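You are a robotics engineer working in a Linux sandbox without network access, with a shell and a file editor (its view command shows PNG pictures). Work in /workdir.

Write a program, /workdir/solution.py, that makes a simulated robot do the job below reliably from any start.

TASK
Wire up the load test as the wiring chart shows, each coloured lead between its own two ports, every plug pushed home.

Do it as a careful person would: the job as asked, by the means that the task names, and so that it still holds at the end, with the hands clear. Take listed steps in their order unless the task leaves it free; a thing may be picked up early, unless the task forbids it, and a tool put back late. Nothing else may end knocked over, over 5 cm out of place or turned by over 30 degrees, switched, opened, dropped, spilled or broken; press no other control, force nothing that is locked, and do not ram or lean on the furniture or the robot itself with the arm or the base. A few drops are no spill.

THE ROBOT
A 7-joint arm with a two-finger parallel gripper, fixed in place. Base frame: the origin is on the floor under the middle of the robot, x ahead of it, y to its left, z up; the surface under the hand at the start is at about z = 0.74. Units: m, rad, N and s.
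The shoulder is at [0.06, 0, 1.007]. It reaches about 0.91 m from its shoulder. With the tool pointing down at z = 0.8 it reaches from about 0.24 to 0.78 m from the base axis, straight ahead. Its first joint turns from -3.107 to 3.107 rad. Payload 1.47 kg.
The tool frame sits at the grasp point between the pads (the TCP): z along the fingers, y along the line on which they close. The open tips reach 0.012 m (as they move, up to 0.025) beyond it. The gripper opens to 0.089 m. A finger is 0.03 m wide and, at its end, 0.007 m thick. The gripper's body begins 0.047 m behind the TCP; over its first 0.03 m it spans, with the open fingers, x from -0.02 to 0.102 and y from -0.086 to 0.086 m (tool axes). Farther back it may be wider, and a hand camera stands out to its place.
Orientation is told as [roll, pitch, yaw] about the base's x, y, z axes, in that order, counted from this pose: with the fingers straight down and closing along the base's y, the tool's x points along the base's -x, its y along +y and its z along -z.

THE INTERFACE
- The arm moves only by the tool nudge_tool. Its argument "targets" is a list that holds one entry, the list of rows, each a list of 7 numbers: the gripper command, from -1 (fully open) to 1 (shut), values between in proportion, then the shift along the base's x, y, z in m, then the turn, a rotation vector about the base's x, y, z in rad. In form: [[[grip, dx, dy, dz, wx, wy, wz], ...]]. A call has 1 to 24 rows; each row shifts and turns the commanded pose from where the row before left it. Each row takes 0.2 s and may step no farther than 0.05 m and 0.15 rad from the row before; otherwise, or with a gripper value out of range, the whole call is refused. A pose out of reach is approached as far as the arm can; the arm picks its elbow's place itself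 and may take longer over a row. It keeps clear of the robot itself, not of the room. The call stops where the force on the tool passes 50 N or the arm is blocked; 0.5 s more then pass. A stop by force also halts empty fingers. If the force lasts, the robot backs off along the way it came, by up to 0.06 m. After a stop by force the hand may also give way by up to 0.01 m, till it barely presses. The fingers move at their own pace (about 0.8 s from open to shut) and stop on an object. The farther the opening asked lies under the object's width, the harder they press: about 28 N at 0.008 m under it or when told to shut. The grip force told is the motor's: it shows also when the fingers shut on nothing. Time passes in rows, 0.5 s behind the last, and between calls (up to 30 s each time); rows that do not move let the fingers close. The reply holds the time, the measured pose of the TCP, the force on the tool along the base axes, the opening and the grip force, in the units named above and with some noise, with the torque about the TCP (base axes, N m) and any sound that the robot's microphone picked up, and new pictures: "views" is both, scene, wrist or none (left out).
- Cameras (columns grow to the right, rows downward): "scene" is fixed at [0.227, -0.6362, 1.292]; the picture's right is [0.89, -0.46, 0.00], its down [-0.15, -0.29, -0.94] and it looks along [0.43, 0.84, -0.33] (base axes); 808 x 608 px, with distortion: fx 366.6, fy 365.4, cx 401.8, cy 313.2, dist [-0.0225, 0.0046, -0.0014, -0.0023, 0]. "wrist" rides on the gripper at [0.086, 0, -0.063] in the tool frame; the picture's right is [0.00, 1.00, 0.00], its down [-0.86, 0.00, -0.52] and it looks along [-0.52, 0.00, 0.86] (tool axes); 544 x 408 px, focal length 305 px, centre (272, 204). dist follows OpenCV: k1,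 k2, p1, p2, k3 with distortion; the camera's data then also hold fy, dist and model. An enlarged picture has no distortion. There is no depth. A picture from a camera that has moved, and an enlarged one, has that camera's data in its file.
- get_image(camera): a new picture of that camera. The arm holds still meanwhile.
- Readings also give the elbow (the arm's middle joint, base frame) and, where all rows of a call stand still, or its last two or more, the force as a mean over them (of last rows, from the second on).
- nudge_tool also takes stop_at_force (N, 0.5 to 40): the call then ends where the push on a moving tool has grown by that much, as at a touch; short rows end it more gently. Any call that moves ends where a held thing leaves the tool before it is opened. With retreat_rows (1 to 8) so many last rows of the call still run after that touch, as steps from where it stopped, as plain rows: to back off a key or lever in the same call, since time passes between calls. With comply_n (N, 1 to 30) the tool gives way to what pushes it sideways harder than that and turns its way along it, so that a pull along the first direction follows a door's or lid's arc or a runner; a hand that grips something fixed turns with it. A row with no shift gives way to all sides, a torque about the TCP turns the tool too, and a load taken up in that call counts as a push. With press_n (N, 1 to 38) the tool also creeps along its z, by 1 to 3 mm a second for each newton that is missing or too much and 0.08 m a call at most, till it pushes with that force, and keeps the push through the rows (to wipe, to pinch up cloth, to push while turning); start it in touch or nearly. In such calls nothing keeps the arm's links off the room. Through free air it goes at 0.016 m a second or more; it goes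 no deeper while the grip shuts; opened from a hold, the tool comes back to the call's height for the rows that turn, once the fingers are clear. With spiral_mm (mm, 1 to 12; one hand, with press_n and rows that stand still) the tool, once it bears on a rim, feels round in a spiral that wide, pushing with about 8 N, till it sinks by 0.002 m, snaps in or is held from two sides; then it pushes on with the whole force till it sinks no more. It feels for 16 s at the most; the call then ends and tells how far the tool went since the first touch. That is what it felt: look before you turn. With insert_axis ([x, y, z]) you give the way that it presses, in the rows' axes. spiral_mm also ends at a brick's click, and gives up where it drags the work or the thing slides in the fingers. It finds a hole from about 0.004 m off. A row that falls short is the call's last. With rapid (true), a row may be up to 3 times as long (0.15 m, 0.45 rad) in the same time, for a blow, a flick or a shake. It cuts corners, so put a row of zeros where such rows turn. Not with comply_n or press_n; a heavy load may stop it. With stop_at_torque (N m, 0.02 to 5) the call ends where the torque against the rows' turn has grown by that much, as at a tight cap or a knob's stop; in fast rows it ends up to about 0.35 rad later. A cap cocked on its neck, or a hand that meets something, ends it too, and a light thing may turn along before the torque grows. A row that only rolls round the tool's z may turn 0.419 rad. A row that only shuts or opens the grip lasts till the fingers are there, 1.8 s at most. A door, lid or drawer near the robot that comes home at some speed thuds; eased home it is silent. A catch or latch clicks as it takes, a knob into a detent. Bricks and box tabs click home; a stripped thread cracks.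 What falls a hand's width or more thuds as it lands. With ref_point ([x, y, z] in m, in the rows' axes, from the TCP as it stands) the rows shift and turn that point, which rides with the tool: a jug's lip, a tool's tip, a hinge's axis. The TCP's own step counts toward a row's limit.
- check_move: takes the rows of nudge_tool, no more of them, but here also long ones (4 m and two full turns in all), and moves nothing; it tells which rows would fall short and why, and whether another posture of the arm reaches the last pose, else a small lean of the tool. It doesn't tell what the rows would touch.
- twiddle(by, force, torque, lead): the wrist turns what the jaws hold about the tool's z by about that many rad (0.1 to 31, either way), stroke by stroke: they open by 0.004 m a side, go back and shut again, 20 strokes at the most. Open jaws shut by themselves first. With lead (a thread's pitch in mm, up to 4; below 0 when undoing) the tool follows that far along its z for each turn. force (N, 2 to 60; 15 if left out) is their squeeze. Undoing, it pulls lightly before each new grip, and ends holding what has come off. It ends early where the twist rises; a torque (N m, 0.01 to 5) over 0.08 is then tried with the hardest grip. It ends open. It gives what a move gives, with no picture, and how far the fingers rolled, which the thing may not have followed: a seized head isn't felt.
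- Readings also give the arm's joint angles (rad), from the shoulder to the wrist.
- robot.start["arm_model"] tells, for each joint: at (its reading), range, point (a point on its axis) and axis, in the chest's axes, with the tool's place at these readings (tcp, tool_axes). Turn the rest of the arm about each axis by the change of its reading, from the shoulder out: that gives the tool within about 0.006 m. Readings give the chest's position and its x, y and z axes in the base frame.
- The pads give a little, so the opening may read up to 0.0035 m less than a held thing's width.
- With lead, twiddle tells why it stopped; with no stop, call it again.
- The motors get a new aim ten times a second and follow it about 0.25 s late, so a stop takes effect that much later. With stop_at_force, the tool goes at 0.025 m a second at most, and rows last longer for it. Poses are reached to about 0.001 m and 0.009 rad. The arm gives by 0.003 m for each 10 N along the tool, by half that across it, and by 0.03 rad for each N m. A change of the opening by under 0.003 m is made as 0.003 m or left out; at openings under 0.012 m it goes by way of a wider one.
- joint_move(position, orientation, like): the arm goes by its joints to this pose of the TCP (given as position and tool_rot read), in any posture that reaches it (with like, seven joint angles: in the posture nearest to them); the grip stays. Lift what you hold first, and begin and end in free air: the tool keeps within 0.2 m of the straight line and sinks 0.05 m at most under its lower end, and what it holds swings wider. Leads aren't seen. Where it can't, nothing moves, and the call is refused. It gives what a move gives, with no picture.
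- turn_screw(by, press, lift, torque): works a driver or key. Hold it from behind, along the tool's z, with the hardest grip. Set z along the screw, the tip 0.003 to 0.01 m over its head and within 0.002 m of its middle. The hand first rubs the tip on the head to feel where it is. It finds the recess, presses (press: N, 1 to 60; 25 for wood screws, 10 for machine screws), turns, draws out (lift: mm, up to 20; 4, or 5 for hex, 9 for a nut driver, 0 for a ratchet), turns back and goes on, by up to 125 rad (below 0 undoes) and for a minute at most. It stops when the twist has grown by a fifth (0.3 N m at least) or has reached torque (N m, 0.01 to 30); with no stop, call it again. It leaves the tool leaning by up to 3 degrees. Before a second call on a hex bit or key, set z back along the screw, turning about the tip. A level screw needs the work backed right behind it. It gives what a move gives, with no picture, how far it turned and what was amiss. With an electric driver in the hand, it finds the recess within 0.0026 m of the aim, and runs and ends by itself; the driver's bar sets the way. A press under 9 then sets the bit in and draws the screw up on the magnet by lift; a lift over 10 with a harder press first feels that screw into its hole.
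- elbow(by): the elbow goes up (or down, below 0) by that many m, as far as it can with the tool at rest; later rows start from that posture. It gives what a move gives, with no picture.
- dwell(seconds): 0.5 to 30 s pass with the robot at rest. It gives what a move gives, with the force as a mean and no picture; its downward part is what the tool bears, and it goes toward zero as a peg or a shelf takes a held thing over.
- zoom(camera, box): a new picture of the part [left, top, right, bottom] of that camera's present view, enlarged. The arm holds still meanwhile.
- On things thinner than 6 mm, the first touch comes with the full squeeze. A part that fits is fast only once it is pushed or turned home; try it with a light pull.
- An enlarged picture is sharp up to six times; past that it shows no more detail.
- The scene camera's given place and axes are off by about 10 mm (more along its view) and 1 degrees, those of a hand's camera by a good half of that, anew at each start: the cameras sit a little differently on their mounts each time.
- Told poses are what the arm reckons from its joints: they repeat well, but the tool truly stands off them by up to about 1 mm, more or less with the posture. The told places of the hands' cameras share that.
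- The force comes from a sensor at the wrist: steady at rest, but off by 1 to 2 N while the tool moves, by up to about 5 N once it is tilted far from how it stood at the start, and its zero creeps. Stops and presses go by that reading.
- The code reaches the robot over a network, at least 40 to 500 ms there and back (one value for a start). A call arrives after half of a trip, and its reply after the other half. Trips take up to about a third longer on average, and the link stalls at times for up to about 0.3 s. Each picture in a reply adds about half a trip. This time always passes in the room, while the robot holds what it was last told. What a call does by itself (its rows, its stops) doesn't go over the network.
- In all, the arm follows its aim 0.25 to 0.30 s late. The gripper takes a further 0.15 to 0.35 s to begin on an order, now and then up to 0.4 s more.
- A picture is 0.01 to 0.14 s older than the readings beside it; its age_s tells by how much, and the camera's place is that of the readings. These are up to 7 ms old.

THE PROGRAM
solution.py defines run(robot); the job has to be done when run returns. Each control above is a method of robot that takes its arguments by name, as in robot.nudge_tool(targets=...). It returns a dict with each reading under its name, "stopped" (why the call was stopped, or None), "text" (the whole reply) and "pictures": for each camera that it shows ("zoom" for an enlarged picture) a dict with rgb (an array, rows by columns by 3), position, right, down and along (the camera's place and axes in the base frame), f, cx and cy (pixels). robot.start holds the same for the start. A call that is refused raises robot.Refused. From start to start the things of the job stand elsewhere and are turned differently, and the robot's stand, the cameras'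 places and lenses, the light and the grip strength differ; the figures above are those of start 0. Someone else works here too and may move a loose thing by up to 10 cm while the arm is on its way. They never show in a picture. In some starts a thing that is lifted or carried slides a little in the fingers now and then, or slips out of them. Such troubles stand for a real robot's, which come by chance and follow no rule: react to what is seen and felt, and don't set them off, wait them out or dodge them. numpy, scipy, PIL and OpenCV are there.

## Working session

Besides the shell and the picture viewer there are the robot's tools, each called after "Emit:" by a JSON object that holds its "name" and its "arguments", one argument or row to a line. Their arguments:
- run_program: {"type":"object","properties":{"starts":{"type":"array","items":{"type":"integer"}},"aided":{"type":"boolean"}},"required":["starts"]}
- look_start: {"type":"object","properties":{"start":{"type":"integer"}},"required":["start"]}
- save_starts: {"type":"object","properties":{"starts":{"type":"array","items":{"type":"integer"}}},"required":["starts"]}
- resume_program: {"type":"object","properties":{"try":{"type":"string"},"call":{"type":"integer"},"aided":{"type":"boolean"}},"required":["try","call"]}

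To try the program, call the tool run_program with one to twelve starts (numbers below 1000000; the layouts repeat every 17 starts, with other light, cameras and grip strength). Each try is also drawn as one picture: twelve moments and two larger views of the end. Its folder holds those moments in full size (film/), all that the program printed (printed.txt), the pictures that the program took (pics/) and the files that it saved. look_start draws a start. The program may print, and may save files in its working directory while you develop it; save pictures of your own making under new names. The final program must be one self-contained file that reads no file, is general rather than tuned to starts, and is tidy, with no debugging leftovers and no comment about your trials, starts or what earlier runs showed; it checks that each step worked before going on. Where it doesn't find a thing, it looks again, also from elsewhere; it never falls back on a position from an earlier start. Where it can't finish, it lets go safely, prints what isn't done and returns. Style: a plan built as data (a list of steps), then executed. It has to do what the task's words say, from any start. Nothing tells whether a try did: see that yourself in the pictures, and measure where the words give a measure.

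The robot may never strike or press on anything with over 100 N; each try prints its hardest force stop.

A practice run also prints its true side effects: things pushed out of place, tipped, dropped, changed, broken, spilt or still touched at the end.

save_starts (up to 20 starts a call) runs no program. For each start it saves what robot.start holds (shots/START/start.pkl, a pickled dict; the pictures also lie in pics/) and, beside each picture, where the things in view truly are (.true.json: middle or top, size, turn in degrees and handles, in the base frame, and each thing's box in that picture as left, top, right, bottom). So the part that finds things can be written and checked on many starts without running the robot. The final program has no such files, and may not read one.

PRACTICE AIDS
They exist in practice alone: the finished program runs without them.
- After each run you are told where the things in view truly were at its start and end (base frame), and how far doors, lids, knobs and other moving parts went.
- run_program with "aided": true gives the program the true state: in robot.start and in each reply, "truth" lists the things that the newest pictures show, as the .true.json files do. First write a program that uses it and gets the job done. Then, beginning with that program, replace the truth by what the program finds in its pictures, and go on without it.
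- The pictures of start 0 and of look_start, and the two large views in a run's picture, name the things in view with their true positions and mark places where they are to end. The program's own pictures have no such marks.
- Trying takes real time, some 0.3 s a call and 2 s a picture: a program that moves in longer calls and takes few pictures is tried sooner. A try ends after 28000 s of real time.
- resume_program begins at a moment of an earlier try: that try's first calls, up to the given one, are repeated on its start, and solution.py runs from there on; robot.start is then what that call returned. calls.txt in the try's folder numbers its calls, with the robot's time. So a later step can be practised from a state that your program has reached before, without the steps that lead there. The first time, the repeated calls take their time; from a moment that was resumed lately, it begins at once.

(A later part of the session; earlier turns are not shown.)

Emit:
{"name": "run_program", "arguments": {
  "starts": [0,3,9,14,16,5]
}}

```text
start 0: the program ran to its end; ended at 1612 s after 846 calls; force stops 0; side effects: none; picture: runs/009_start0/film.png
truly, at the start (base frame, m): red lead middle [0.355, 0.283, 0.742]; red plug middle [0.398, 0.419, 0.746], turned -31.0 degrees; red plug middle [0.456, 0.383, 0.746], turned -31.0 degrees; yellow lead middle [0.223, 0.435, 0.742]; yellow plug middle [0.313, 0.545, 0.746], turned -53.0 degrees; yellow plug middle [0.354, 0.491, 0.746], turned -53.0 degrees; black lead middle [0.501, 0.144, 0.742]; black plug middle [0.59, 0.255, 0.746], turned -52.0 degrees; black plug middle [0.631, 0.201, 0.746], turned -52.0 degrees; green lead middle [0.404, 0.202, 0.742]; green plug middle [0.488, 0.317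, 0.746], turned -50.0 degrees; green plug middle [0.532, 0.264, 0.746], turned -50.0 degrees; orange lead middle [0.688, -0.087, 0.742]; orange plug middle [0.739, 0.047, 0.746], turned -35.0 degrees; orange plug middle [0.795, 0.008, 0.746], turned -35.0 degrees; blue lead middle [0.584, 0.017, 0.742]
truly, at the end (base frame, m): red lead middle [0.334, 0.416, 0.76]; red plug middle [0.443, 0.464, 0.786], turned -45.0 degrees; red plug middle [0.341, 0.568, 0.786], turned -45.0 degrees; yellow lead middle [0.391, 0.366, 0.77]; yellow plug middle [0.568, 0.341, 0.786], turned -45.0 degrees; yellow plug middle [0.376, 0.531, 0.786], turned -45.0 degrees; black lead middle [0.446, 0.275, 0.766]; black plug middle [0.474, 0.432, 0.786], turned -45.0 degrees; black plug middle [0.598, 0.311, 0.786], turned -45.0 degrees; green lead middle [0.469, 0.261, 0.755]; green plug middle [0.507, 0.401, 0.786], turned -45.0 degrees; green plug middle [0.627, 0.281, 0.786], turned -45.0 degrees; orange lead middle [0.643, 0.097, 0.767]; orange plug middle [0.776, 0.133, 0.786], turned -45.0 degrees; orange plug middle [0.657, 0.252, 0.786], turned -45.0 degrees; blue lead middle [0.647, 0.08, 0.762]

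start 3: the program ran to its end; ended at 1082 s after 613 calls; force stops 0; side effects: none; picture: runs/009_start3/film.png
truly, at the start (base frame, m): red lead middle [0.211, 0.442, 0.742]; red plug middle [0.274, 0.561, 0.746], turned -35.0 degrees; red plug middle [0.335, 0.524, 0.746], turned -46.0 degrees; yellow lead middle [0.138, 0.499, 0.742]; yellow plug middle [0.164, 0.639, 0.746], turned -21.0 degrees; yellow plug middle [0.225, 0.611, 0.746], turned -25.0 degrees; black lead middle [0.28, 0.282, 0.743]; black plug middle [0.38, 0.382, 0.746], turned -57.0 degrees; black plug middle [0.417, 0.324, 0.746], turned -60.0 degrees; green lead middle [0.263, 0.362, 0.743]; green plug middle [0.337, 0.485, 0.746], turned -44.0 degrees; green plug middle [0.384, 0.436, 0.746], turned -45.0 degrees; orange lead middle [0.596, -0.021, 0.742]; orange plug middle [0.604, 0.122, 0.746], turned -17.0 degrees; orange plug middle [0.669, 0.102, 0.746], turned -17.0 degrees; blue lead middle [0.401, 0.118, 0.742]
truly, at the end (base frame, m): red lead middle [0.169, 0.554, 0.761]; red plug middle [0.2, 0.709, 0.786], turned -45.0 degrees; red plug middle [0.302, 0.606, 0.786], turned -45.0 degrees; yellow lead middle [0.244, 0.496, 0.764]; yellow plug middle [0.235, 0.673, 0.786], turned -45.0 degrees; yellow plug middle [0.426, 0.481, 0.786], turned -45.0 degrees; black lead middle [0.309, 0.415, 0.76]; black plug middle [0.333, 0.574, 0.786], turned -45.0 degrees; black plug middle [0.456, 0.452, 0.786], turned -45.0 degrees; green lead middle [0.324, 0.4, 0.762]; green plug middle [0.365, 0.542, 0.786], turned -45.0 degrees; green plug middle [0.486, 0.423, 0.786], turned -45.0 degrees; orange lead middle [0.491, 0.254, 0.773]; orange plug middle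 [0.516, 0.393, 0.786], turned 135.0 degrees; orange plug middle [0.634, 0.274, 0.786], turned -45.0 degrees; blue lead middle [0.511, 0.212, 0.761]

start 9: the program ran to its end; ended at 1813 s after 1218 calls; force stops 0; side effects: none; picture: runs/009_start9/film.png
truly, at the start (base frame, m): red lead middle [0.131, 0.354, 0.743]; red plug middle [0.159, 0.498, 0.746], turned -25.0 degrees; red plug middle [0.221, 0.458, 0.747], turned -22.0 degrees; yellow lead middle [0.05, 0.572, 0.742]; yellow plug middle [0.125, 0.693, 0.746], turned -46.0 degrees; yellow plug middle [0.173, 0.644, 0.746], turned -46.0 degrees; black lead middle [0.221, 0.377, 0.743]; black plug middle [0.337, 0.459, 0.746], turned -68.0 degrees; black plug middle [0.362, 0.396, 0.746], turned -68.0 degrees; green lead middle [0.13, 0.505, 0.743]; green plug middle [0.234, 0.599, 0.746], turned -62.0 degrees; green plug middle [0.265, 0.539, 0.746], turned -63.0 degrees; orange lead middle [0.427, 0.125, 0.743]; orange plug middle [0.531, 0.23, 0.746], turned -58.0 degrees; orange plug middle [0.557, 0.165, 0.746], turned -52.0 degrees; blue lead middle [0.403, 0.161, 0.744]
truly, at the end (base frame, m): red lead middle [0.128, 0.63, 0.763]; red plug middle [0.129, 0.779, 0.786], turned -45.0 degrees; red plug middle [0.231, 0.677, 0.786], turned -45.0 degrees; yellow lead middle [0.231, 0.586, 0.78]; yellow plug middle [0.164, 0.744, 0.786], turned -45.0 degrees; yellow plug middle [0.356, 0.553, 0.786], turned -45.0 degrees; black lead middle [0.241, 0.577, 0.785]; black plug middle [0.263, 0.645, 0.786], turned -45.0 degrees; black plug middle [0.385, 0.523, 0.786], turned -46.0 degrees; green lead middle [0.26, 0.544, 0.771]; green plug middle [0.295, 0.613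, 0.786], turned -45.0 degrees; green plug middle [0.415, 0.493, 0.786], turned -45.0 degrees; orange lead middle [0.409, 0.313, 0.763]; orange plug middle [0.445, 0.464, 0.786], turned -45.0 degrees; orange plug middle [0.564, 0.345, 0.786], turned -45.0 degrees; blue lead middle [0.438, 0.287, 0.761]

start 14: the program ran to its end; ended at 1621 s after 968 calls; force stops 0; side effects: none; picture: runs/009_start14/film.png
truly, at the start (base frame, m): red lead middle [0.453, 0.071, 0.742]; red plug middle [0.582, 0.012, 0.746], turned -128.0 degrees; red plug middle [0.54, -0.041, 0.746], turned -128.0 degrees; yellow lead middle [0.37, 0.104, 0.743]; yellow plug middle [0.487, 0.184, 0.746], turned -69.0 degrees; yellow plug middle [0.513, 0.118, 0.747], turned -73.0 degrees; black lead middle [0.432, -0.268, 0.742]; black plug middle [0.574, -0.259, 0.746], turned -100.0 degrees; black plug middle [0.562, -0.326, 0.746], turned -100.0 degrees; green lead middle [0.379, -0.154, 0.742]; green plug middle [0.521, -0.145, 0.746], turned -100.0 degrees; green plug middle [0.509, -0.212, 0.746], turned -100.0 degrees; orange lead middle [0.393, -0.596, 0.742]; orange plug middle [0.513, -0.52, 0.746], turned -71.0 degrees; orange plug middle [0.534, -0.585, 0.746], turned -71.0 degrees; blue lead middle [0.467, -0.442, 0.742]
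truly, at the end (base frame, m): red lead middle [0.529, 0.09, 0.762]; red plug middle [0.642, 0.015, 0.786], turned -90.0 degrees; red plug middle [0.642, 0.16, 0.786], turned -90.0 degrees; yellow lead middle [0.53, -0.011, 0.772]; yellow plug middle [0.642, -0.161, 0.786], turned -90.0 degrees; yellow plug middle [0.642, 0.11, 0.786], turned -90.0 degrees; black lead middle [0.511, -0.115, 0.763]; black plug middle [0.642, -0.03, 0.786], turned -90.0 degrees; black plug middle [0.642, -0.203, 0.786], turned -90.0 degrees; green lead middle [0.512, -0.147, 0.761]; green plug middle [0.642, -0.075, 0.786], turned -90.0 degrees; green plug middle [0.642, -0.245, 0.786], turned -90.0 degrees; orange lead middle [0.398, -0.552, 0.742]; orange plug middle [0.529, -0.504, 0.746], turned -95.0 degrees; orange plug middle [0.539, -0.573, 0.746], turned -84.0 degrees; blue lead middle [0.511, -0.415, 0.762]

start 16: the program ran to its end; ended at 1006 s after 616 calls; force stops 0; side effects: none; picture: runs/009_start16/film.png
truly, at the start (base frame, m): red lead middle [0.343, 0.3, 0.742]; red plug middle [0.484, 0.313, 0.746], turned -99.0 degrees; red plug middle [0.474, 0.246, 0.746], turned -99.0 degrees; yellow lead middle [0.324, 0.427, 0.742]; yellow plug middle [0.464, 0.451, 0.746], turned -94.0 degrees; yellow plug middle [0.46, 0.383, 0.746], turned -94.0 degrees; black lead middle [0.395, 0.032, 0.742]; black plug middle [0.537, 0.032, 0.746], turned -104.0 degrees; black plug middle [0.521, -0.034, 0.746], turned -104.0 degrees; green lead middle [0.348, 0.124, 0.742]; green plug middle [0.489, 0.146, 0.746], turned -95.0 degrees; green plug middle [0.483, 0.078, 0.746], turned -95.0 degrees; orange lead middle [0.325, -0.234, 0.742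]; orange plug middle [0.453, -0.171, 0.746], turned -78.0 degrees; orange plug middle [0.468, -0.238, 0.746], turned -78.0 degrees; blue lead middle [0.399, -0.152, 0.743]
truly, at the end (base frame, m): red lead middle [0.463, 0.319, 0.759]; red plug middle [0.592, 0.41, 0.786], turned -90.0 degrees; red plug middle [0.592, 0.265, 0.786], turned -90.0 degrees; yellow lead middle [0.474, 0.219, 0.765]; yellow plug middle [0.592, 0.36, 0.786], turned -90.0 degrees; yellow plug middle [0.592, 0.089, 0.786], turned -90.0 degrees; black lead middle [0.461, 0.137, 0.761]; black plug middle [0.592, 0.22, 0.786], turned -90.0 degrees; black plug middle [0.592, 0.047, 0.786], turned -90.0 degrees; green lead middle [0.461, 0.094, 0.76]; green plug middle [0.592, 0.175, 0.786], turned -90.0 degrees; green plug middle [0.592, 0.005, 0.786], turned -90.0 degrees; orange lead middle [0.463, -0.137, 0.761]; orange plug middle [0.592, -0.037, 0.786], turned -90.0 degrees; orange plug middle [0.592, -0.205, 0.786], turned -90.0 degrees; blue lead middle [0.463, -0.159, 0.762]

start 5: the program ran to its end; ended at 1088 s after 668 calls; force stops 0; side effects: none; picture: runs/009_start5/film.png
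truly, at the start (base frame, m): red lead middle [0.382, 0.285, 0.743]; red plug middle [0.534, 0.332, 0.746], turned -81.0 degrees; red plug middle [0.504, 0.263, 0.746], turned -86.0 degrees; yellow lead middle [0.307, 0.412, 0.742]; yellow plug middle [0.45, 0.409, 0.746], turned -105.0 degrees; yellow plug middle [0.432, 0.343, 0.746], turned -105.0 degrees; black lead middle [0.405, 0.011, 0.744]; black plug middle [0.542, 0.015, 0.747], turned 98.0 degrees; black plug middle [0.525, -0.048, 0.746], turned 62.0 degrees; green lead middle [0.367, 0.197, 0.742]; green plug middle [0.51, 0.188, 0.746], turned -105.0 degrees; green plug middle [0.489, 0.124, 0.746], turned -108.0 degrees; orange lead middle [0.369, -0.319, 0.742]; orange plug middle [0.509, -0.292, 0.746], turned -93.0 degrees; orange plug middle [0.505, -0.36, 0.746], turned -93.0 degrees; blue lead middle [0.411, -0.106, 0.742]
truly, at the end (base frame, m): red lead middle [0.46, 0.327, 0.762]; red plug middle [0.592, 0.41, 0.786], turned -90.0 degrees; yellow lead middle [0.485, 0.251, 0.772]; yellow plug middle [0.592, 0.36, 0.786], turned -90.0 degrees; yellow plug middle [0.592, 0.089, 0.786], turned -90.0 degrees; black lead middle [0.494, 0.105, 0.769]; black plug middle [0.592, 0.047, 0.786], turned 90.0 degrees; green lead middle [0.463, 0.1, 0.764]; green plug middle [0.592, 0.005, 0.786], turned -90.0 degrees; orange lead middle [0.477, -0.119, 0.771]; orange plug middle [0.592, -0.205, 0.786], turned -90.0 degrees; blue lead middle [0.461, -0.172, 0.761]; blue plug middle [0.592, -0.079, 0.786], turned -90.0 degrees; blue plug middle [0.592, -0.255, 0.786], turned -90.0 degrees
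```

```bash
cd /workdir; python dev/rep.py 009_start{3,16} | cut -c1-230; python dev/rep.py -f 009_start{0,5,9,14} | cut -c1-260
```

```text
== 009_start3 steps 14 shifts 2 SEATED 12 real 1094
blu9  #36 (516,155,0) y4 m0.05 dz0.3 t8 o12.2 I2 [-0.0,0.4,0.6] 0.9 P-0.1,-0.1,0.76 S fr4 F13 d18.3 r-0.0 u-0.8
yel1  #81 (24,91,0) y25 m0.08 dz0.2 t8 o12.2 I2 [-0.1,0.2,0.3] 0.4 P0.0,-0.3,0.75 S fr4 F14 d18.2 r0.3 u-0.7
red0  #124 (157,66,0) y10 m0.02 dz0.7 t8 o12.2 I2 [0.5,0.8,0.2] 0.1 P0.1,0.3,0.77 S fr5 F18 d18.5 r-0.6 u-0.9
red2  #168 (229,49,0) y-19 m0.03 dz0.7 t8 o12.2 I2 [0.5,0.4,0.0] -0.1 P-0.1,0.7,0.74 S fr7 F20 d18.4 r-0.1 u-0.8
gre4  #211 (255,76,0) y1 m0.06 dz0.9 t8 o12.2 I2 [1.2,0.8,0.5] 0.4 P0.0,0.8,0.73 S fr5 F16 d17.4 r-0.6 u-1.4
bla3  #253 (356,118,0) y-20 m0.04 dz0.9 t8 o12.2 I2 [0.7,0.8,0.4] 0.4 P-0.0,0.8,0.73 S fr3 F9 d17.0 r-0.4 u-0.9
bla6  #296 (426,134,0) y-19 m0.05 dz0.7 t8 o12.2 I2 [-0.0,0.4,1.1] 1.7 P-0.2,0.7,0.74 S fr2 F15 d18.2 r0.1 u-1.7
gre7  #338 (321,76,0) y-11 m0.04 dz0.4 t8 o12.2 I2 [0.2,0.4,1.0] 1.4 P-0.3,0.6,0.70 S fr4 F15 d18.8 r0.2 u-1.5
yel5  #380 (88,66,0) y22 m0.07 dz0.5 t8 o12.2 I2 [0.9,0.4,1.2] 1.6 P-0.1,0.5,0.74 S fr5 F16 d16.6 r-0.1 u-1.7
blu11 #423 (586,150,0) y5 m0.04 dz0.1 t8 o12.2 I2 [1.4,0.6,-0.0] -0.4 P-0.3,0.5,0.74 S fr4 F10 d16.6 r-0.0 u-1.2
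ora10 #467  shift [761,112] 29 -> [746,106] 0 grip at -21 w 0.021 cost 1 dz 0.2 open 0.0122
ora10 #494  shift [745,107] 4 -> [760,100] 4 grip at -21 w 0.021 cost 1 dz 0.1 open 0.0122
ora10 #521 (759,100,0) y6 m0.03 dz0.3 t8 o12.2 I2 [0.1,0.2,-0.3] -0.4 P-0.3,0.1,0.74 S fr4 F13 d17.7 r0.4 u-0.4
ora8  #567 (696,145,0) y-0 m0.03 dz0.2 t8 o12.9 I2 [0.0,0.6,0.7] 1.1 P-0.0,0.1,0.75 S fr5 F14 d18.1 r0.1 u-1.3
== 009_start16 steps 14 shifts 2 SEATED 12 real 1096
red2  #36 (163,134,0) y-8 m0.04 dz0.5 t8 o12.4 I2 [1.0,0.6,0.2] 0.1 P-0.1,0.0,0.76 S fr6 F16 d17.1 r-0.2 u-0.5
gre4  #79 (263,118,0) y-5 m0.09 dz0.6 t8 o12.4 I2 [0.6,0.4,0.3] 0.3 P-0.1,0.0,0.75 S fr7 F18 d17.5 r-0.1 u-0.6
blu9  #122 (490,89,0) y16 m0.05 dz0.6 t8 o12.4 I2 [0.6,0.2,1.0] 1.3 P-0.3,-0.0,0.77 S fr3 F11 d18.1 r0.3 u-0.7
bla3  #165 (376,72,0) y-14 m0.05 dz0.6 t8 o12.4 I2 [-0.2,0.4,-0.2] -0.3 P-0.1,-0.1,0.78 S fr6 F16 d17.7 r0.2 u-0.3
ora10 #210 (648,140,0) y13 m0.04 dz0.7 t8 o12.4 I2 [1.2,0.4,0.1] -0.1 P-0.2,-0.2,0.76 S fr8 F18 d16.9 r0.3 u-0.0
gre7  #254 (333,124,0) y0 m0.09 dz0.6 t8 o12.4 I2 [1.0,0.6,1.0] 1.2 P-0.0,-0.0,0.78 S fr5 F12 d17.1 r-0.3 u-0.9
bla6  #297 (446,89,0) y-40 m0.11 dz0.8 t8 o12.4 I2 [-0.6,0.4,0.9] 1.5 P-0.2,-0.2,0.76 S fr2 F9 d16.6 r0.2 u-0.6
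blu11 #338 (556,69,0) y17 m0.05 dz0.5 t8 o12.4 I2 [0.8,0.8,0.3] 0.2 P-0.2,-0.0,0.77 S fr3 F12 d17.7 r-0.2 u-0.2
ora8  #382 (575,155,0) y7 m0.04 dz0.7 t8 o12.9 I2 [-0.3,1.2,2.0] 3.2 P-0.1,0.1,0.74 S fr5 F32 d24.6 r-0.7 u-4.2
yel5  #429 (25,149,0) y-3 m0.07 dz0.5 t8 o12.4 I2 [0.5,0.0,1.0] 1.4 P-0.2,0.1,0.72 S fr5 F17 d17.0 r0.8 u-1.0
red0  #474 (93,121,0) y-19 m0.04 dz0.8 t8 o12.9 I2 [-0.3,0.6,-0.2] -0.2 P-0.1,0.0,0.79 S fr4 F12 d17.2 r-0.3 u-0.1
yel1  #516  shift [-24,154] 77 -> [-24,154] -0 grip at -21 w 0.021 cost 1 dz 0.7 open 0.0129
yel1  #543  shift [-13,128] 58 -> [-13,128] 0 grip at -21 w 0.021 cost 1 dz 0.6 open 0.0129
yel1  #570 (-8,109,0) y52 m0.07 dz0.8 t8 o12.9 I2 [0.7,0.0,2.0] 2.7 P-0.1,0.3,0.78 S fr6 F22 d18.7 r0.4 u-1.7
== 009_start0 steps 24 shifts 12 SEATED 12 real 1547
bla6  #465  shift [467,70] -35 -> [452,76] 0 grip at -31 w 0.021 cost 2 dz -0.4 open 0.0125
ora8  #531  shift [717,89] 12 -> [701,89] 0 grip at -31 w 0.021 cost 2 dz -0.6 open 0.0125
ora8  #555  shift [701,91] 8 -> [716,84] 8 grip at -21 w 0.021 cost 1 dz -0.4 open 0.0125
ora8  #580  shift [702,100] 11 -> [718,94] 11 grip at -31 w 0.021 cost 2 dz -0.6 open 0.0125
ora8  #605  shift [710,101] 12 -> [726,95] 12 grip at -41 w 0.021 cost 4 dz -0.5 open 0.0125
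ora8  #630  shift [717,101] 11 -> [732,95] 11 grip at -5 w 0.021 cost 5 dz -0.5 open 0.0125
ora8  #655  shift [724,104] 11 -> [690,104] 0 grip at -31 w 0.021 cost 3 dz -0.6 open 0.0125
ora8  #679  shift [689,102] 14 -> [705,96] 14 grip at -21 w 0.021 cost 1 dz -0.6 open 0.0125
ora8  #704  shift [704,97] 15 -> [719,91] 15 grip at -1 w 0.021 cost 2 dz -0.3 open 0.0125
ora8  #729  shift [697,113] 17 -> [712,107] 17 grip at -31 w 0.021 cost 2 dz -0.5 open 0.0125
ora8  #754  shift [712,109] 17 -> [724,97] 17 grip at -45 w 0.021 cost 7 dz -0.4 open 0.0125
ora8  #778  shift [724,98] 13 -> [693,110] 0 grip at -66 w 0.014 cost 8 dz -0.7 open 0.0034
== 009_start5 steps 16 shifts 4 SEATED 12 real 1236
bla6  #251  shift [440,87] -65 -> [440,87] 0 grip at -41 w 0.021 cost 3 dz 1.4 open 0.0127
gre7  #411  shift [285,119] -12 -> [285,86] -12 grip at -21 w 0.021 cost 2 dz 3.5 open 0.0125
red0  #573  shift [77,74] 7 -> [31,93] 7 grip at -11 w 0.021 cost 3 dz 5.3 open 0.0125
red0  #600  shift [30,93] 9 -> [-0,80] 0 grip at -21 w 0.021 cost 3 dz 1.8 open 0.0125
== 009_start9 steps 26 shifts 11 SEATED 12 real 2769
bla6  #311 (436,124,0) y-40 m0.07 dz0.8 t8 o12.3 I2 [0.4,-0.4,-3.1] -4.6 P0.0,0.0,0.10 U fr0 F2 d0.3 r66.5 u25.4 I2 [0.4,0.2,-0.4] -0.7 P0.0,0.0,0.13 U fr0 F11 d1.1 r65.2 u26.4 I2 [0.2,-0.6,-0.1] -0.2 P0.0,0.0,0.18 U fr0 F11 d1.3 r66.1 u27.5 I2 [0.3,0.6,-0.0] 
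red2  #496  shift [244,99] -27 -> [269,161] -27 grip at -80 w 0.014 cost 24 dz 3.6 open 0.004
bla6  #520 (458,84,0) y-41 m0.08 dz0.7 t8 o12.3 I2 [0.3,-0.4,1.3] 1.8 P0.4,0.6,0.69 U fr0 F15 d1.0 r22.1 u5.9 I2 [-0.0,-0.2,-3.6] -5.3 P0.0,0.0,0.37 U fr0 F16 d1.5 r52.2 u19.3 I2 [-0.4,0.2,0.9] 1.4 P0.2,0.7,0.54 U fr0 F11 d2.0 r37.2 u25.0 I2 [0.2,-0.2,-0.5] -0
red2  #869  shift [238,101] -21 -> [264,163] -21 grip at -11 w 0.021 cost 28 dz 4.1 open 0.0084
red2  #892  shift [238,100] -19 -> [263,162] 0 grip at -25 w 0.021 cost 34 dz 5.0 open 0.0123
red2  #916  shift [257,147] -10 -> [349,185] 0 grip at -31 w 0.021 cost 31 dz 4.0 open 0.0123
red2  #940  shift [268,143] -21 -> [299,156] -21 grip at -11 w 0.021 cost 7 dz 3.4 open 0.0123
red2  #964  shift [286,148] -25 -> [363,180] 0 grip at -11 w 0.021 cost 21 dz 3.1 open 0.0123
gre7  #988  shift [246,56] -12 -> [277,69] 0 grip at -41 w 0.021 cost 5 dz 0.4 open 0.0123
red2  #1055  shift [303,145] -24 -> [277,83] 0 grip at -11 w 0.021 cost 24 dz 0.4 open 0.0131
red2  #1079  shift [277,108] -9 -> [370,146] -9 grip at -21 w 0.021 cost 5 dz 4.0 open 0.0123
red2  #1103  shift [281,111] -18 -> [314,111] -18 grip at -1 w 0.021 cost 5 dz 0.4 open 0.0127
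red2  #1127  shift [323,111] -51 -> [390,111] 0 grip at -11 w 0.021 cost 1 dz 0.5 open 0.0127
red2  #1151 (344,126,0) y-12 m0.10 dz0.7 t8 o12.7 the lead did not follow (stopped in row 5: the held thing le
== 009_start14 steps 30 shifts 20 SEATED 10 real 1554
ora10 #467  shift [744,124] 19 -> [711,124] 19 grip at -21 w 0.021 cost 5 dz 1.2 open 0.0128
ora10 #491  shift [710,124] 20 -> [722,113] 20 grip at -21 w 0.021 cost 1 dz 1.1 open 0.0124
ora10 #516  shift [697,132] 23 -> [710,101] 0 grip at -137 w 0.014 cost 14 dz 0.9 open 0.0032
ora10 #540  shift [685,105] 16 -> [700,99] 16 grip at -1 w 0.021 cost 8 dz 0.8 open 0.0124
ora10 #564  shift [682,119] 22 -> [695,89] 0 grip at -1 w 0.021 cost 7 dz 0.9 open 0.0189
ora10 #589  shift [676,109] 6 -> [700,85] 0 grip at -82 w 0.014 cost 10 dz 1.0 open 0.0032
ora10 #614  shift [693,85] 9 -> [709,79] 9 grip at -25 w 0.021 cost 4 dz 1.1 open 0.0124
ora10 #642  shift [702,87] 10 -> [717,80] 10 grip at -35 w 0.021 cost 5 dz 1.0 open 0.0124
ora10 #667  shift [701,94] 11 -> [717,88] 11 grip at -1 w 0.021 cost 7 dz 1.0 open 0.0128
ora10 #692  shift [716,88] 10 -> [731,82] 10 grip at -35 w 0.021 cost 5 dz 0.9 open 0.0124
ora10 #717  shift [707,101] 11 -> [722,95] 11 grip at -31 w 0.021 cost 7 dz 1.2 open 0.0128
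ora10 #742  shift [722,97] 12 -> [737,90] 12 grip at -11 w 0.021 cost 6 dz 1.2 open 0.0128
ora10 #767  shift [735,90] 11 -> [751,84] 11 grip at -21 w 0.021 cost 5 dz 1.0 open 0.0128
ora10 #792  shift [742,91] 10 -> [708,91] 0 grip at -1 w 0.021 cost 6 dz 1.1 open 0.0128
ora10 #817  shift [709,93] 0 -> [724,87] 0 grip at -5 w 0.021 cost 5 dz 1.1 open 0.0124
ora10 #842  shift [702,110] 2 -> [717,104] 2 grip at -58 w 0.014 cost 7 dz 1.2 open 0.0032
ora10 #870  shift [718,105] 4 -> [733,99] 4 grip at -30 w 0.021 cost 7 dz 1.0 open 0.0124
ora10 #894  shift [733,100] 4 -> [748,94] 4 grip at -35 w 0.021 cost 5 dz 0.9 open 0.0124
ora10 #919  shift [724,113] 5 -> [740,107] 5 grip at -35 w 0.021 cost 5 dz 0.8 open 0.0124
ora10 #944  shift [731,113] 6 -> [747,106] 6 grip at -74 w 0.014 cost 9 dz 0.8 open 0.0036
```

```bash
cd /workdir; wc -l dev/p*.py; cat dev/p1_base.py dev/p2_hand.py
```

```text
  134 dev/p1_base.py
  146 dev/p2_hand.py
   63 dev/p3_row.py
   79 dev/p4_cal.py
  193 dev/p5_see.py
  172 dev/p6_scene.py
  294 dev/p7_job.py
   73 dev/p8_plan.py
   10 dev/pics.py
 1164 total
"""Wires up the load test: reads the chart, then plugs each lead into its two ports."""
import itertools
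from dataclasses import dataclass

import cv2
import numpy as np
from scipy import ndimage
from scipy.optimize import least_squares, linear_sum_assignment
from scipy.spatial.transform import Rotation

UP = np.array([0.0, 0.0, 1.0])
BENCH_Z = 0.74
SHOULDER = np.array([0.06, 0.0, 1.007])

# The instruments' ports from left to right: instrument, label, ring colour, metres along the row.
PORTS = [
    ("ammeter", "10 A", "red", 0.0), ("ammeter", "COM", "black", 0.050),
    ("supply", "+", "red", 0.145), ("supply", "-", "black", 0.190), ("supply", "EARTH", "green", 0.235),
    ("adapter", "IN +", "red", 0.321), ("adapter", "IN -", "black", 0.363), ("adapter", "EARTH", "green", 0.405),
    ("adapter", "OUT +", "red", 0.447), ("adapter", "OUT -", "black", 0.489),
    ("load", "+", "red", 0.615), ("load", "-", "black", 0.665),
]
PORT_ALONG = np.array([port[3] for port in PORTS])
PORT_HEIGHT = 0.047


class Trouble(Exception):
    """A step did not work."""


def unit(vector):
    return vector / np.linalg.norm(vector)


def heading(angle):
    return np.array([np.cos(angle), np.sin(angle), 0.0])


def wrap(angle):
    return (angle + np.pi) % (2 * np.pi) - np.pi


def turn(vector):
    return Rotation.from_rotvec(vector).as_matrix()


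def tool_axes(yaw, tilt=0.0, lean=0.0):
    """Fingers down and tilted towards `yaw`, the camera behind them; `lean` rolls the hand about that heading."""
    return turn(UP * yaw) @ turn([lean, 0, 0]) @ turn([0, -tilt, 0]) @ np.diag([-1.0, 1.0, -1.0])


def azimuth(point):
    return np.arctan2(point[1] - SHOULDER[1], point[0] - SHOULDER[0])


class View:
    """A picture of the hand camera, with the camera's place put right by `mount` (shift, then turn)."""

    def __init__(self, picture, mount):
        self.rgb = picture["rgb"].astype(np.float32)
        self.free = np.ones(self.rgb.shape[:2], np.float32)
        self.f = picture["f"]
        self.centre = np.array([picture["cx"], picture["cy"]]) - 0.5
        self.told_place = np.array(picture["position"], float)
        self.told_axes = np.stack([picture["right"], picture["down"], picture["along"]], axis=1)
        self.remount(mount)

    def remount(self, mount):
        self.place = self.told_place + self.told_axes @ mount[:3]
        self.axes = self.told_axes @ turn(mount[3:])

    def project(self, points):
        local = (np.asarray(points) - self.place) @ self.axes
        return self.centre + self.f * local[..., :2] / np.maximum(local[..., 2:], 1e-4)

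    def shows(self, points, margin=0):
        pixels = self.project(points)
        return np.all((pixels >= margin) & (pixels <= np.array(self.rgb.shape[1::-1]) - 1 - margin), axis=-1)

    def on_plane(self, pixels, point, normal=UP):
        flat = (np.asarray(pixels, float) - self.centre) / self.f
        rays = np.concatenate([flat, np.ones_like(flat[..., :1])], axis=-1) @ self.axes.T
        return self.place + rays * (((point - self.place) @ normal) / (rays @ normal))[..., None]

    def hide(self, outline):
        cv2.fillPoly(self.free, [self.project(outline).round().astype(np.int32)], 0.0)

    def sample(self, points, image=None):
        pixels = self.project(points).astype(np.float32)
        return cv2.remap(self.rgb if image is None else image, pixels[..., 0], pixels[..., 1], cv2.INTER_LINEAR)


def grid(origin, across, down, columns, rows):
    return origin + columns[None, :, None] * across + rows[:, None, None] * down


def blur(image, sigma):
    return cv2.GaussianBlur(image, (0, 0), sigma)


def peak(score):
    """The place (column, row) of the highest score, to a fraction of a cell, and that score."""
    row, column = np.unravel_index(np.argmax(score), score.shape)
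    place = np.array([column, row], float)
    if 0 < row < score.shape[0] - 1 and 0 < column < score.shape[1] - 1:
        for axis, (a, b, c) in enumerate((score[row, column - 1:column + 2], score[row - 1:row + 2, column])):
            place[axis] += 0.5 * (a - c) / min(a - 2 * b + c, -1e-9)
    return place, float(score[row, column])


@dataclass
class Row:
    """The instruments' common front: the first port's place and the heading into the panels."""
    origin: np.ndarray
    yaw: float

    @property
    def inward(self):
        return heading(self.yaw)

    @property
    def right(self):
        return heading(self.yaw - np.pi / 2)

    def point(self, along, out=0.0, up=0.0):
        return self.origin + np.multiply.outer(along, self.right) - out * self.inward + up * UP

    def along(self, points):
        return (points - self.origin) @ self.right

    def out(self, points):
        return (self.origin - points) @ self.inward


CAMERA_PLACE = np.array([0.086, 0.0, -0.064])
CAMERA_AXES = np.array([[0.0, 1.0, 0.0], [-0.856, 0.0, -0.517], [-0.517, 0.0, 0.856]]).T
PICTURE_MIDDLE = np.array([272, 204])
FOCAL_LENGTH = 305
FULL_OPENING = 0.089
FINGER_OUTLINE = np.array([[0.015, -0.002, 0.027], [0.015, 0.009, 0.027], [0.015, 0.015, 0.012], [0.015, 0.035, -0.03],
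                           [0.0, 0.03, -0.05], [0.0, -0.02, -0.05], [-0.015, -0.002, -0.01], [-0.015, -0.002, 0.027]])
WRIST_SWING = np.radians(15)


@dataclass
class Pose:
    """A pose of the tool."""
    place: np.ndarray
    axes: np.ndarray

    def shifted(self, shift):
        return Pose(self.place + shift, self.axes)

    def point(self, local):
        return self.place + local @ self.axes.T

    def at_height(self, z):
        return self.shifted(UP * (z - self.place[2]))

    @property
    def twist(self):
        """How far the tool's heading is turned from the direction in which the arm points."""
        return wrap(np.arctan2(-self.axes[1, 0], -self.axes[0, 0]) - azimuth(self.place))

    @property
    def slack(self):
        """How much farther the arm could stretch."""
        flange = self.place - 0.247 * self.axes[:, 2] - SHOULDER
        return 0.657 - np.hypot(np.hypot(*(flange @ self.axes[:, :2])) - 0.076, flange @ self.axes[:, 2])


def within_reach(pose):
    while pose.slack < 0.02:
        pose = pose.shifted(-0.01 * heading(azimuth(pose.place)))
    return pose


def looking_at(target, distance, axes):
    return Pose(target - axes @ (CAMERA_PLACE + distance * CAMERA_AXES[:, 2]), axes)


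class Hand:
    """The robot's controls, in terms of poses and views."""

    def __init__(self, robot):
        self.robot = robot
        self.grip = -1.0
        self.mount = np.zeros(6)
        self.note(robot.start)

    def note(self, reply):
        self.reply = reply
        self.pose = Pose(np.array(reply["position"], float),
                         Rotation.from_euler("xyz", reply["tool_rot"]).as_matrix() @ tool_axes(0.0))
        self.force = np.array(reply.get("mean force", reply["contact_force"]), float)
        self.heard = str(reply.get("heard", ""))
        self.opening = reply["opening"]
        self.side = 1 if reply["joint angles"][6] > 0 else -1
        return reply["stopped"]

    def rows(self, poses, step, swing=0.12):
        rows, last = [], self.pose
        for pose in poses:
            shift = pose.place - last.place
            spin = Rotation.from_matrix(pose.axes @ last.axes.T).as_rotvec()
            if count := int(np.ceil(max(np.linalg.norm(shift) / step, np.linalg.norm(spin) / swing) - 1e-6)):
                rows += [[self.grip] + (np.concatenate([shift, spin]) / count).tolist()] * count
            last = pose
        return rows

    def send(self, rows, **options):
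        """Runs rows and returns why they were stopped, or None."""
        for first in range(0, len(rows), 24):
            if stopped := self.note(self.robot.nudge_tool(targets=[rows[first:first + 24]], **options)):
                return stopped
        return None

    def move(self, *poses, step=0.04, **options):
        return self.send(self.rows(poses, step), **options)

    def rest(self, rows=1):
        self.send([[self.grip] + [0.0] * 6] * rows)

    def aim_jaws(self, opening):
        self.grip = float(np.clip(1 - 2 * opening / FULL_OPENING, -1, 1))

    def set_jaws(self, opening):
        self.aim_jaws(opening)
        self.rest()

    def reaches(self, *poses):
        return "would fall short" not in self.robot.check_move(targets=[self.rows(poses, 4.0, 3.2)])

    def side_for(self, poses):
        """The side of its range on which the last joint can follow these poses."""
        excess = {side: max(-side * pose.twist for pose in poses) for side in (-1, 1)}
        return self.side if excess[self.side] < max(WRIST_SWING, excess[-self.side]) else -self.side

    def take_posture(self, side, near):
        """Goes high over the bench and there turns the last joint to this side, with the elbow up."""
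        bearing = azimuth(near)
        high = Pose(SHOULDER + 0.36 * heading(bearing), tool_axes(bearing + side * 0.45, 0.15))
        self.move(self.pose.at_height(max(self.pose.place[2], 0.97)))
        angles = Rotation.from_matrix(high.axes @ tool_axes(0.0).T).as_euler("xyz")
        self.note(self.robot.joint_move(position=high.place.tolist(), orientation=angles.tolist(),
                                        like=[float(bearing), -0.3, 0.0, 2.2, 0.0, 1.0, side * 2.7]))

    def travel(self, pose, then=(), floor=0.0):
        """Takes the empty hand to a pose, not below `floor`, in a posture that suits the poses that follow."""
        side = self.side_for([pose, *then])
        if side != self.side:
            self.take_posture(side, pose.place)
        elif self.reply["elbow"][2] < 1.1:
            self.note(self.robot.elbow(by=0.25))
        for retry in (True, False):
            start, end = (stop.at_height(max(stop.place[2], floor)) for stop in (self.pose, pose))
            swing = pose.twist - start.twist
            turned = Pose(start.place, turn(UP * swing / 2) @ start.axes) if abs(swing) > 2.4 else start
            self.move(start, turned, end, pose)
            if np.linalg.norm(self.pose.place - pose.place) < 0.01 and (self.pose.axes * pose.axes).sum() > 2.995:
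                return
            if retry:
                self.take_posture(1 if pose.twist > 0 else -1, pose.place)
        raise Trouble("the arm does not reach a pose")

    def look(self):
        view = View(self.robot.get_image(camera="wrist")["pictures"]["wrist"], self.mount)
        finger = FINGER_OUTLINE + [0.0, self.opening / 2, -0.012 * (self.opening / FULL_OPENING) ** 3]
        for side in (-1, 1):
            view.hide(self.pose.point(finger * [1, side, 1]))
        return view

    def zoom(self, point, times):
        ahead = (point - self.pose.point(CAMERA_PLACE)) @ self.pose.axes @ CAMERA_AXES - self.mount[:3]
        half = PICTURE_MIDDLE / times
        middle = np.clip(PICTURE_MIDDLE + FOCAL_LENGTH * ahead[:2] / ahead[2], half, 2 * PICTURE_MIDDLE - half)
        box = np.concatenate([middle - half, middle + half]).round().astype(int).tolist()
        return View(self.robot.zoom(camera="wrist", box=box)["pictures"]["zoom"], self.mount)
```

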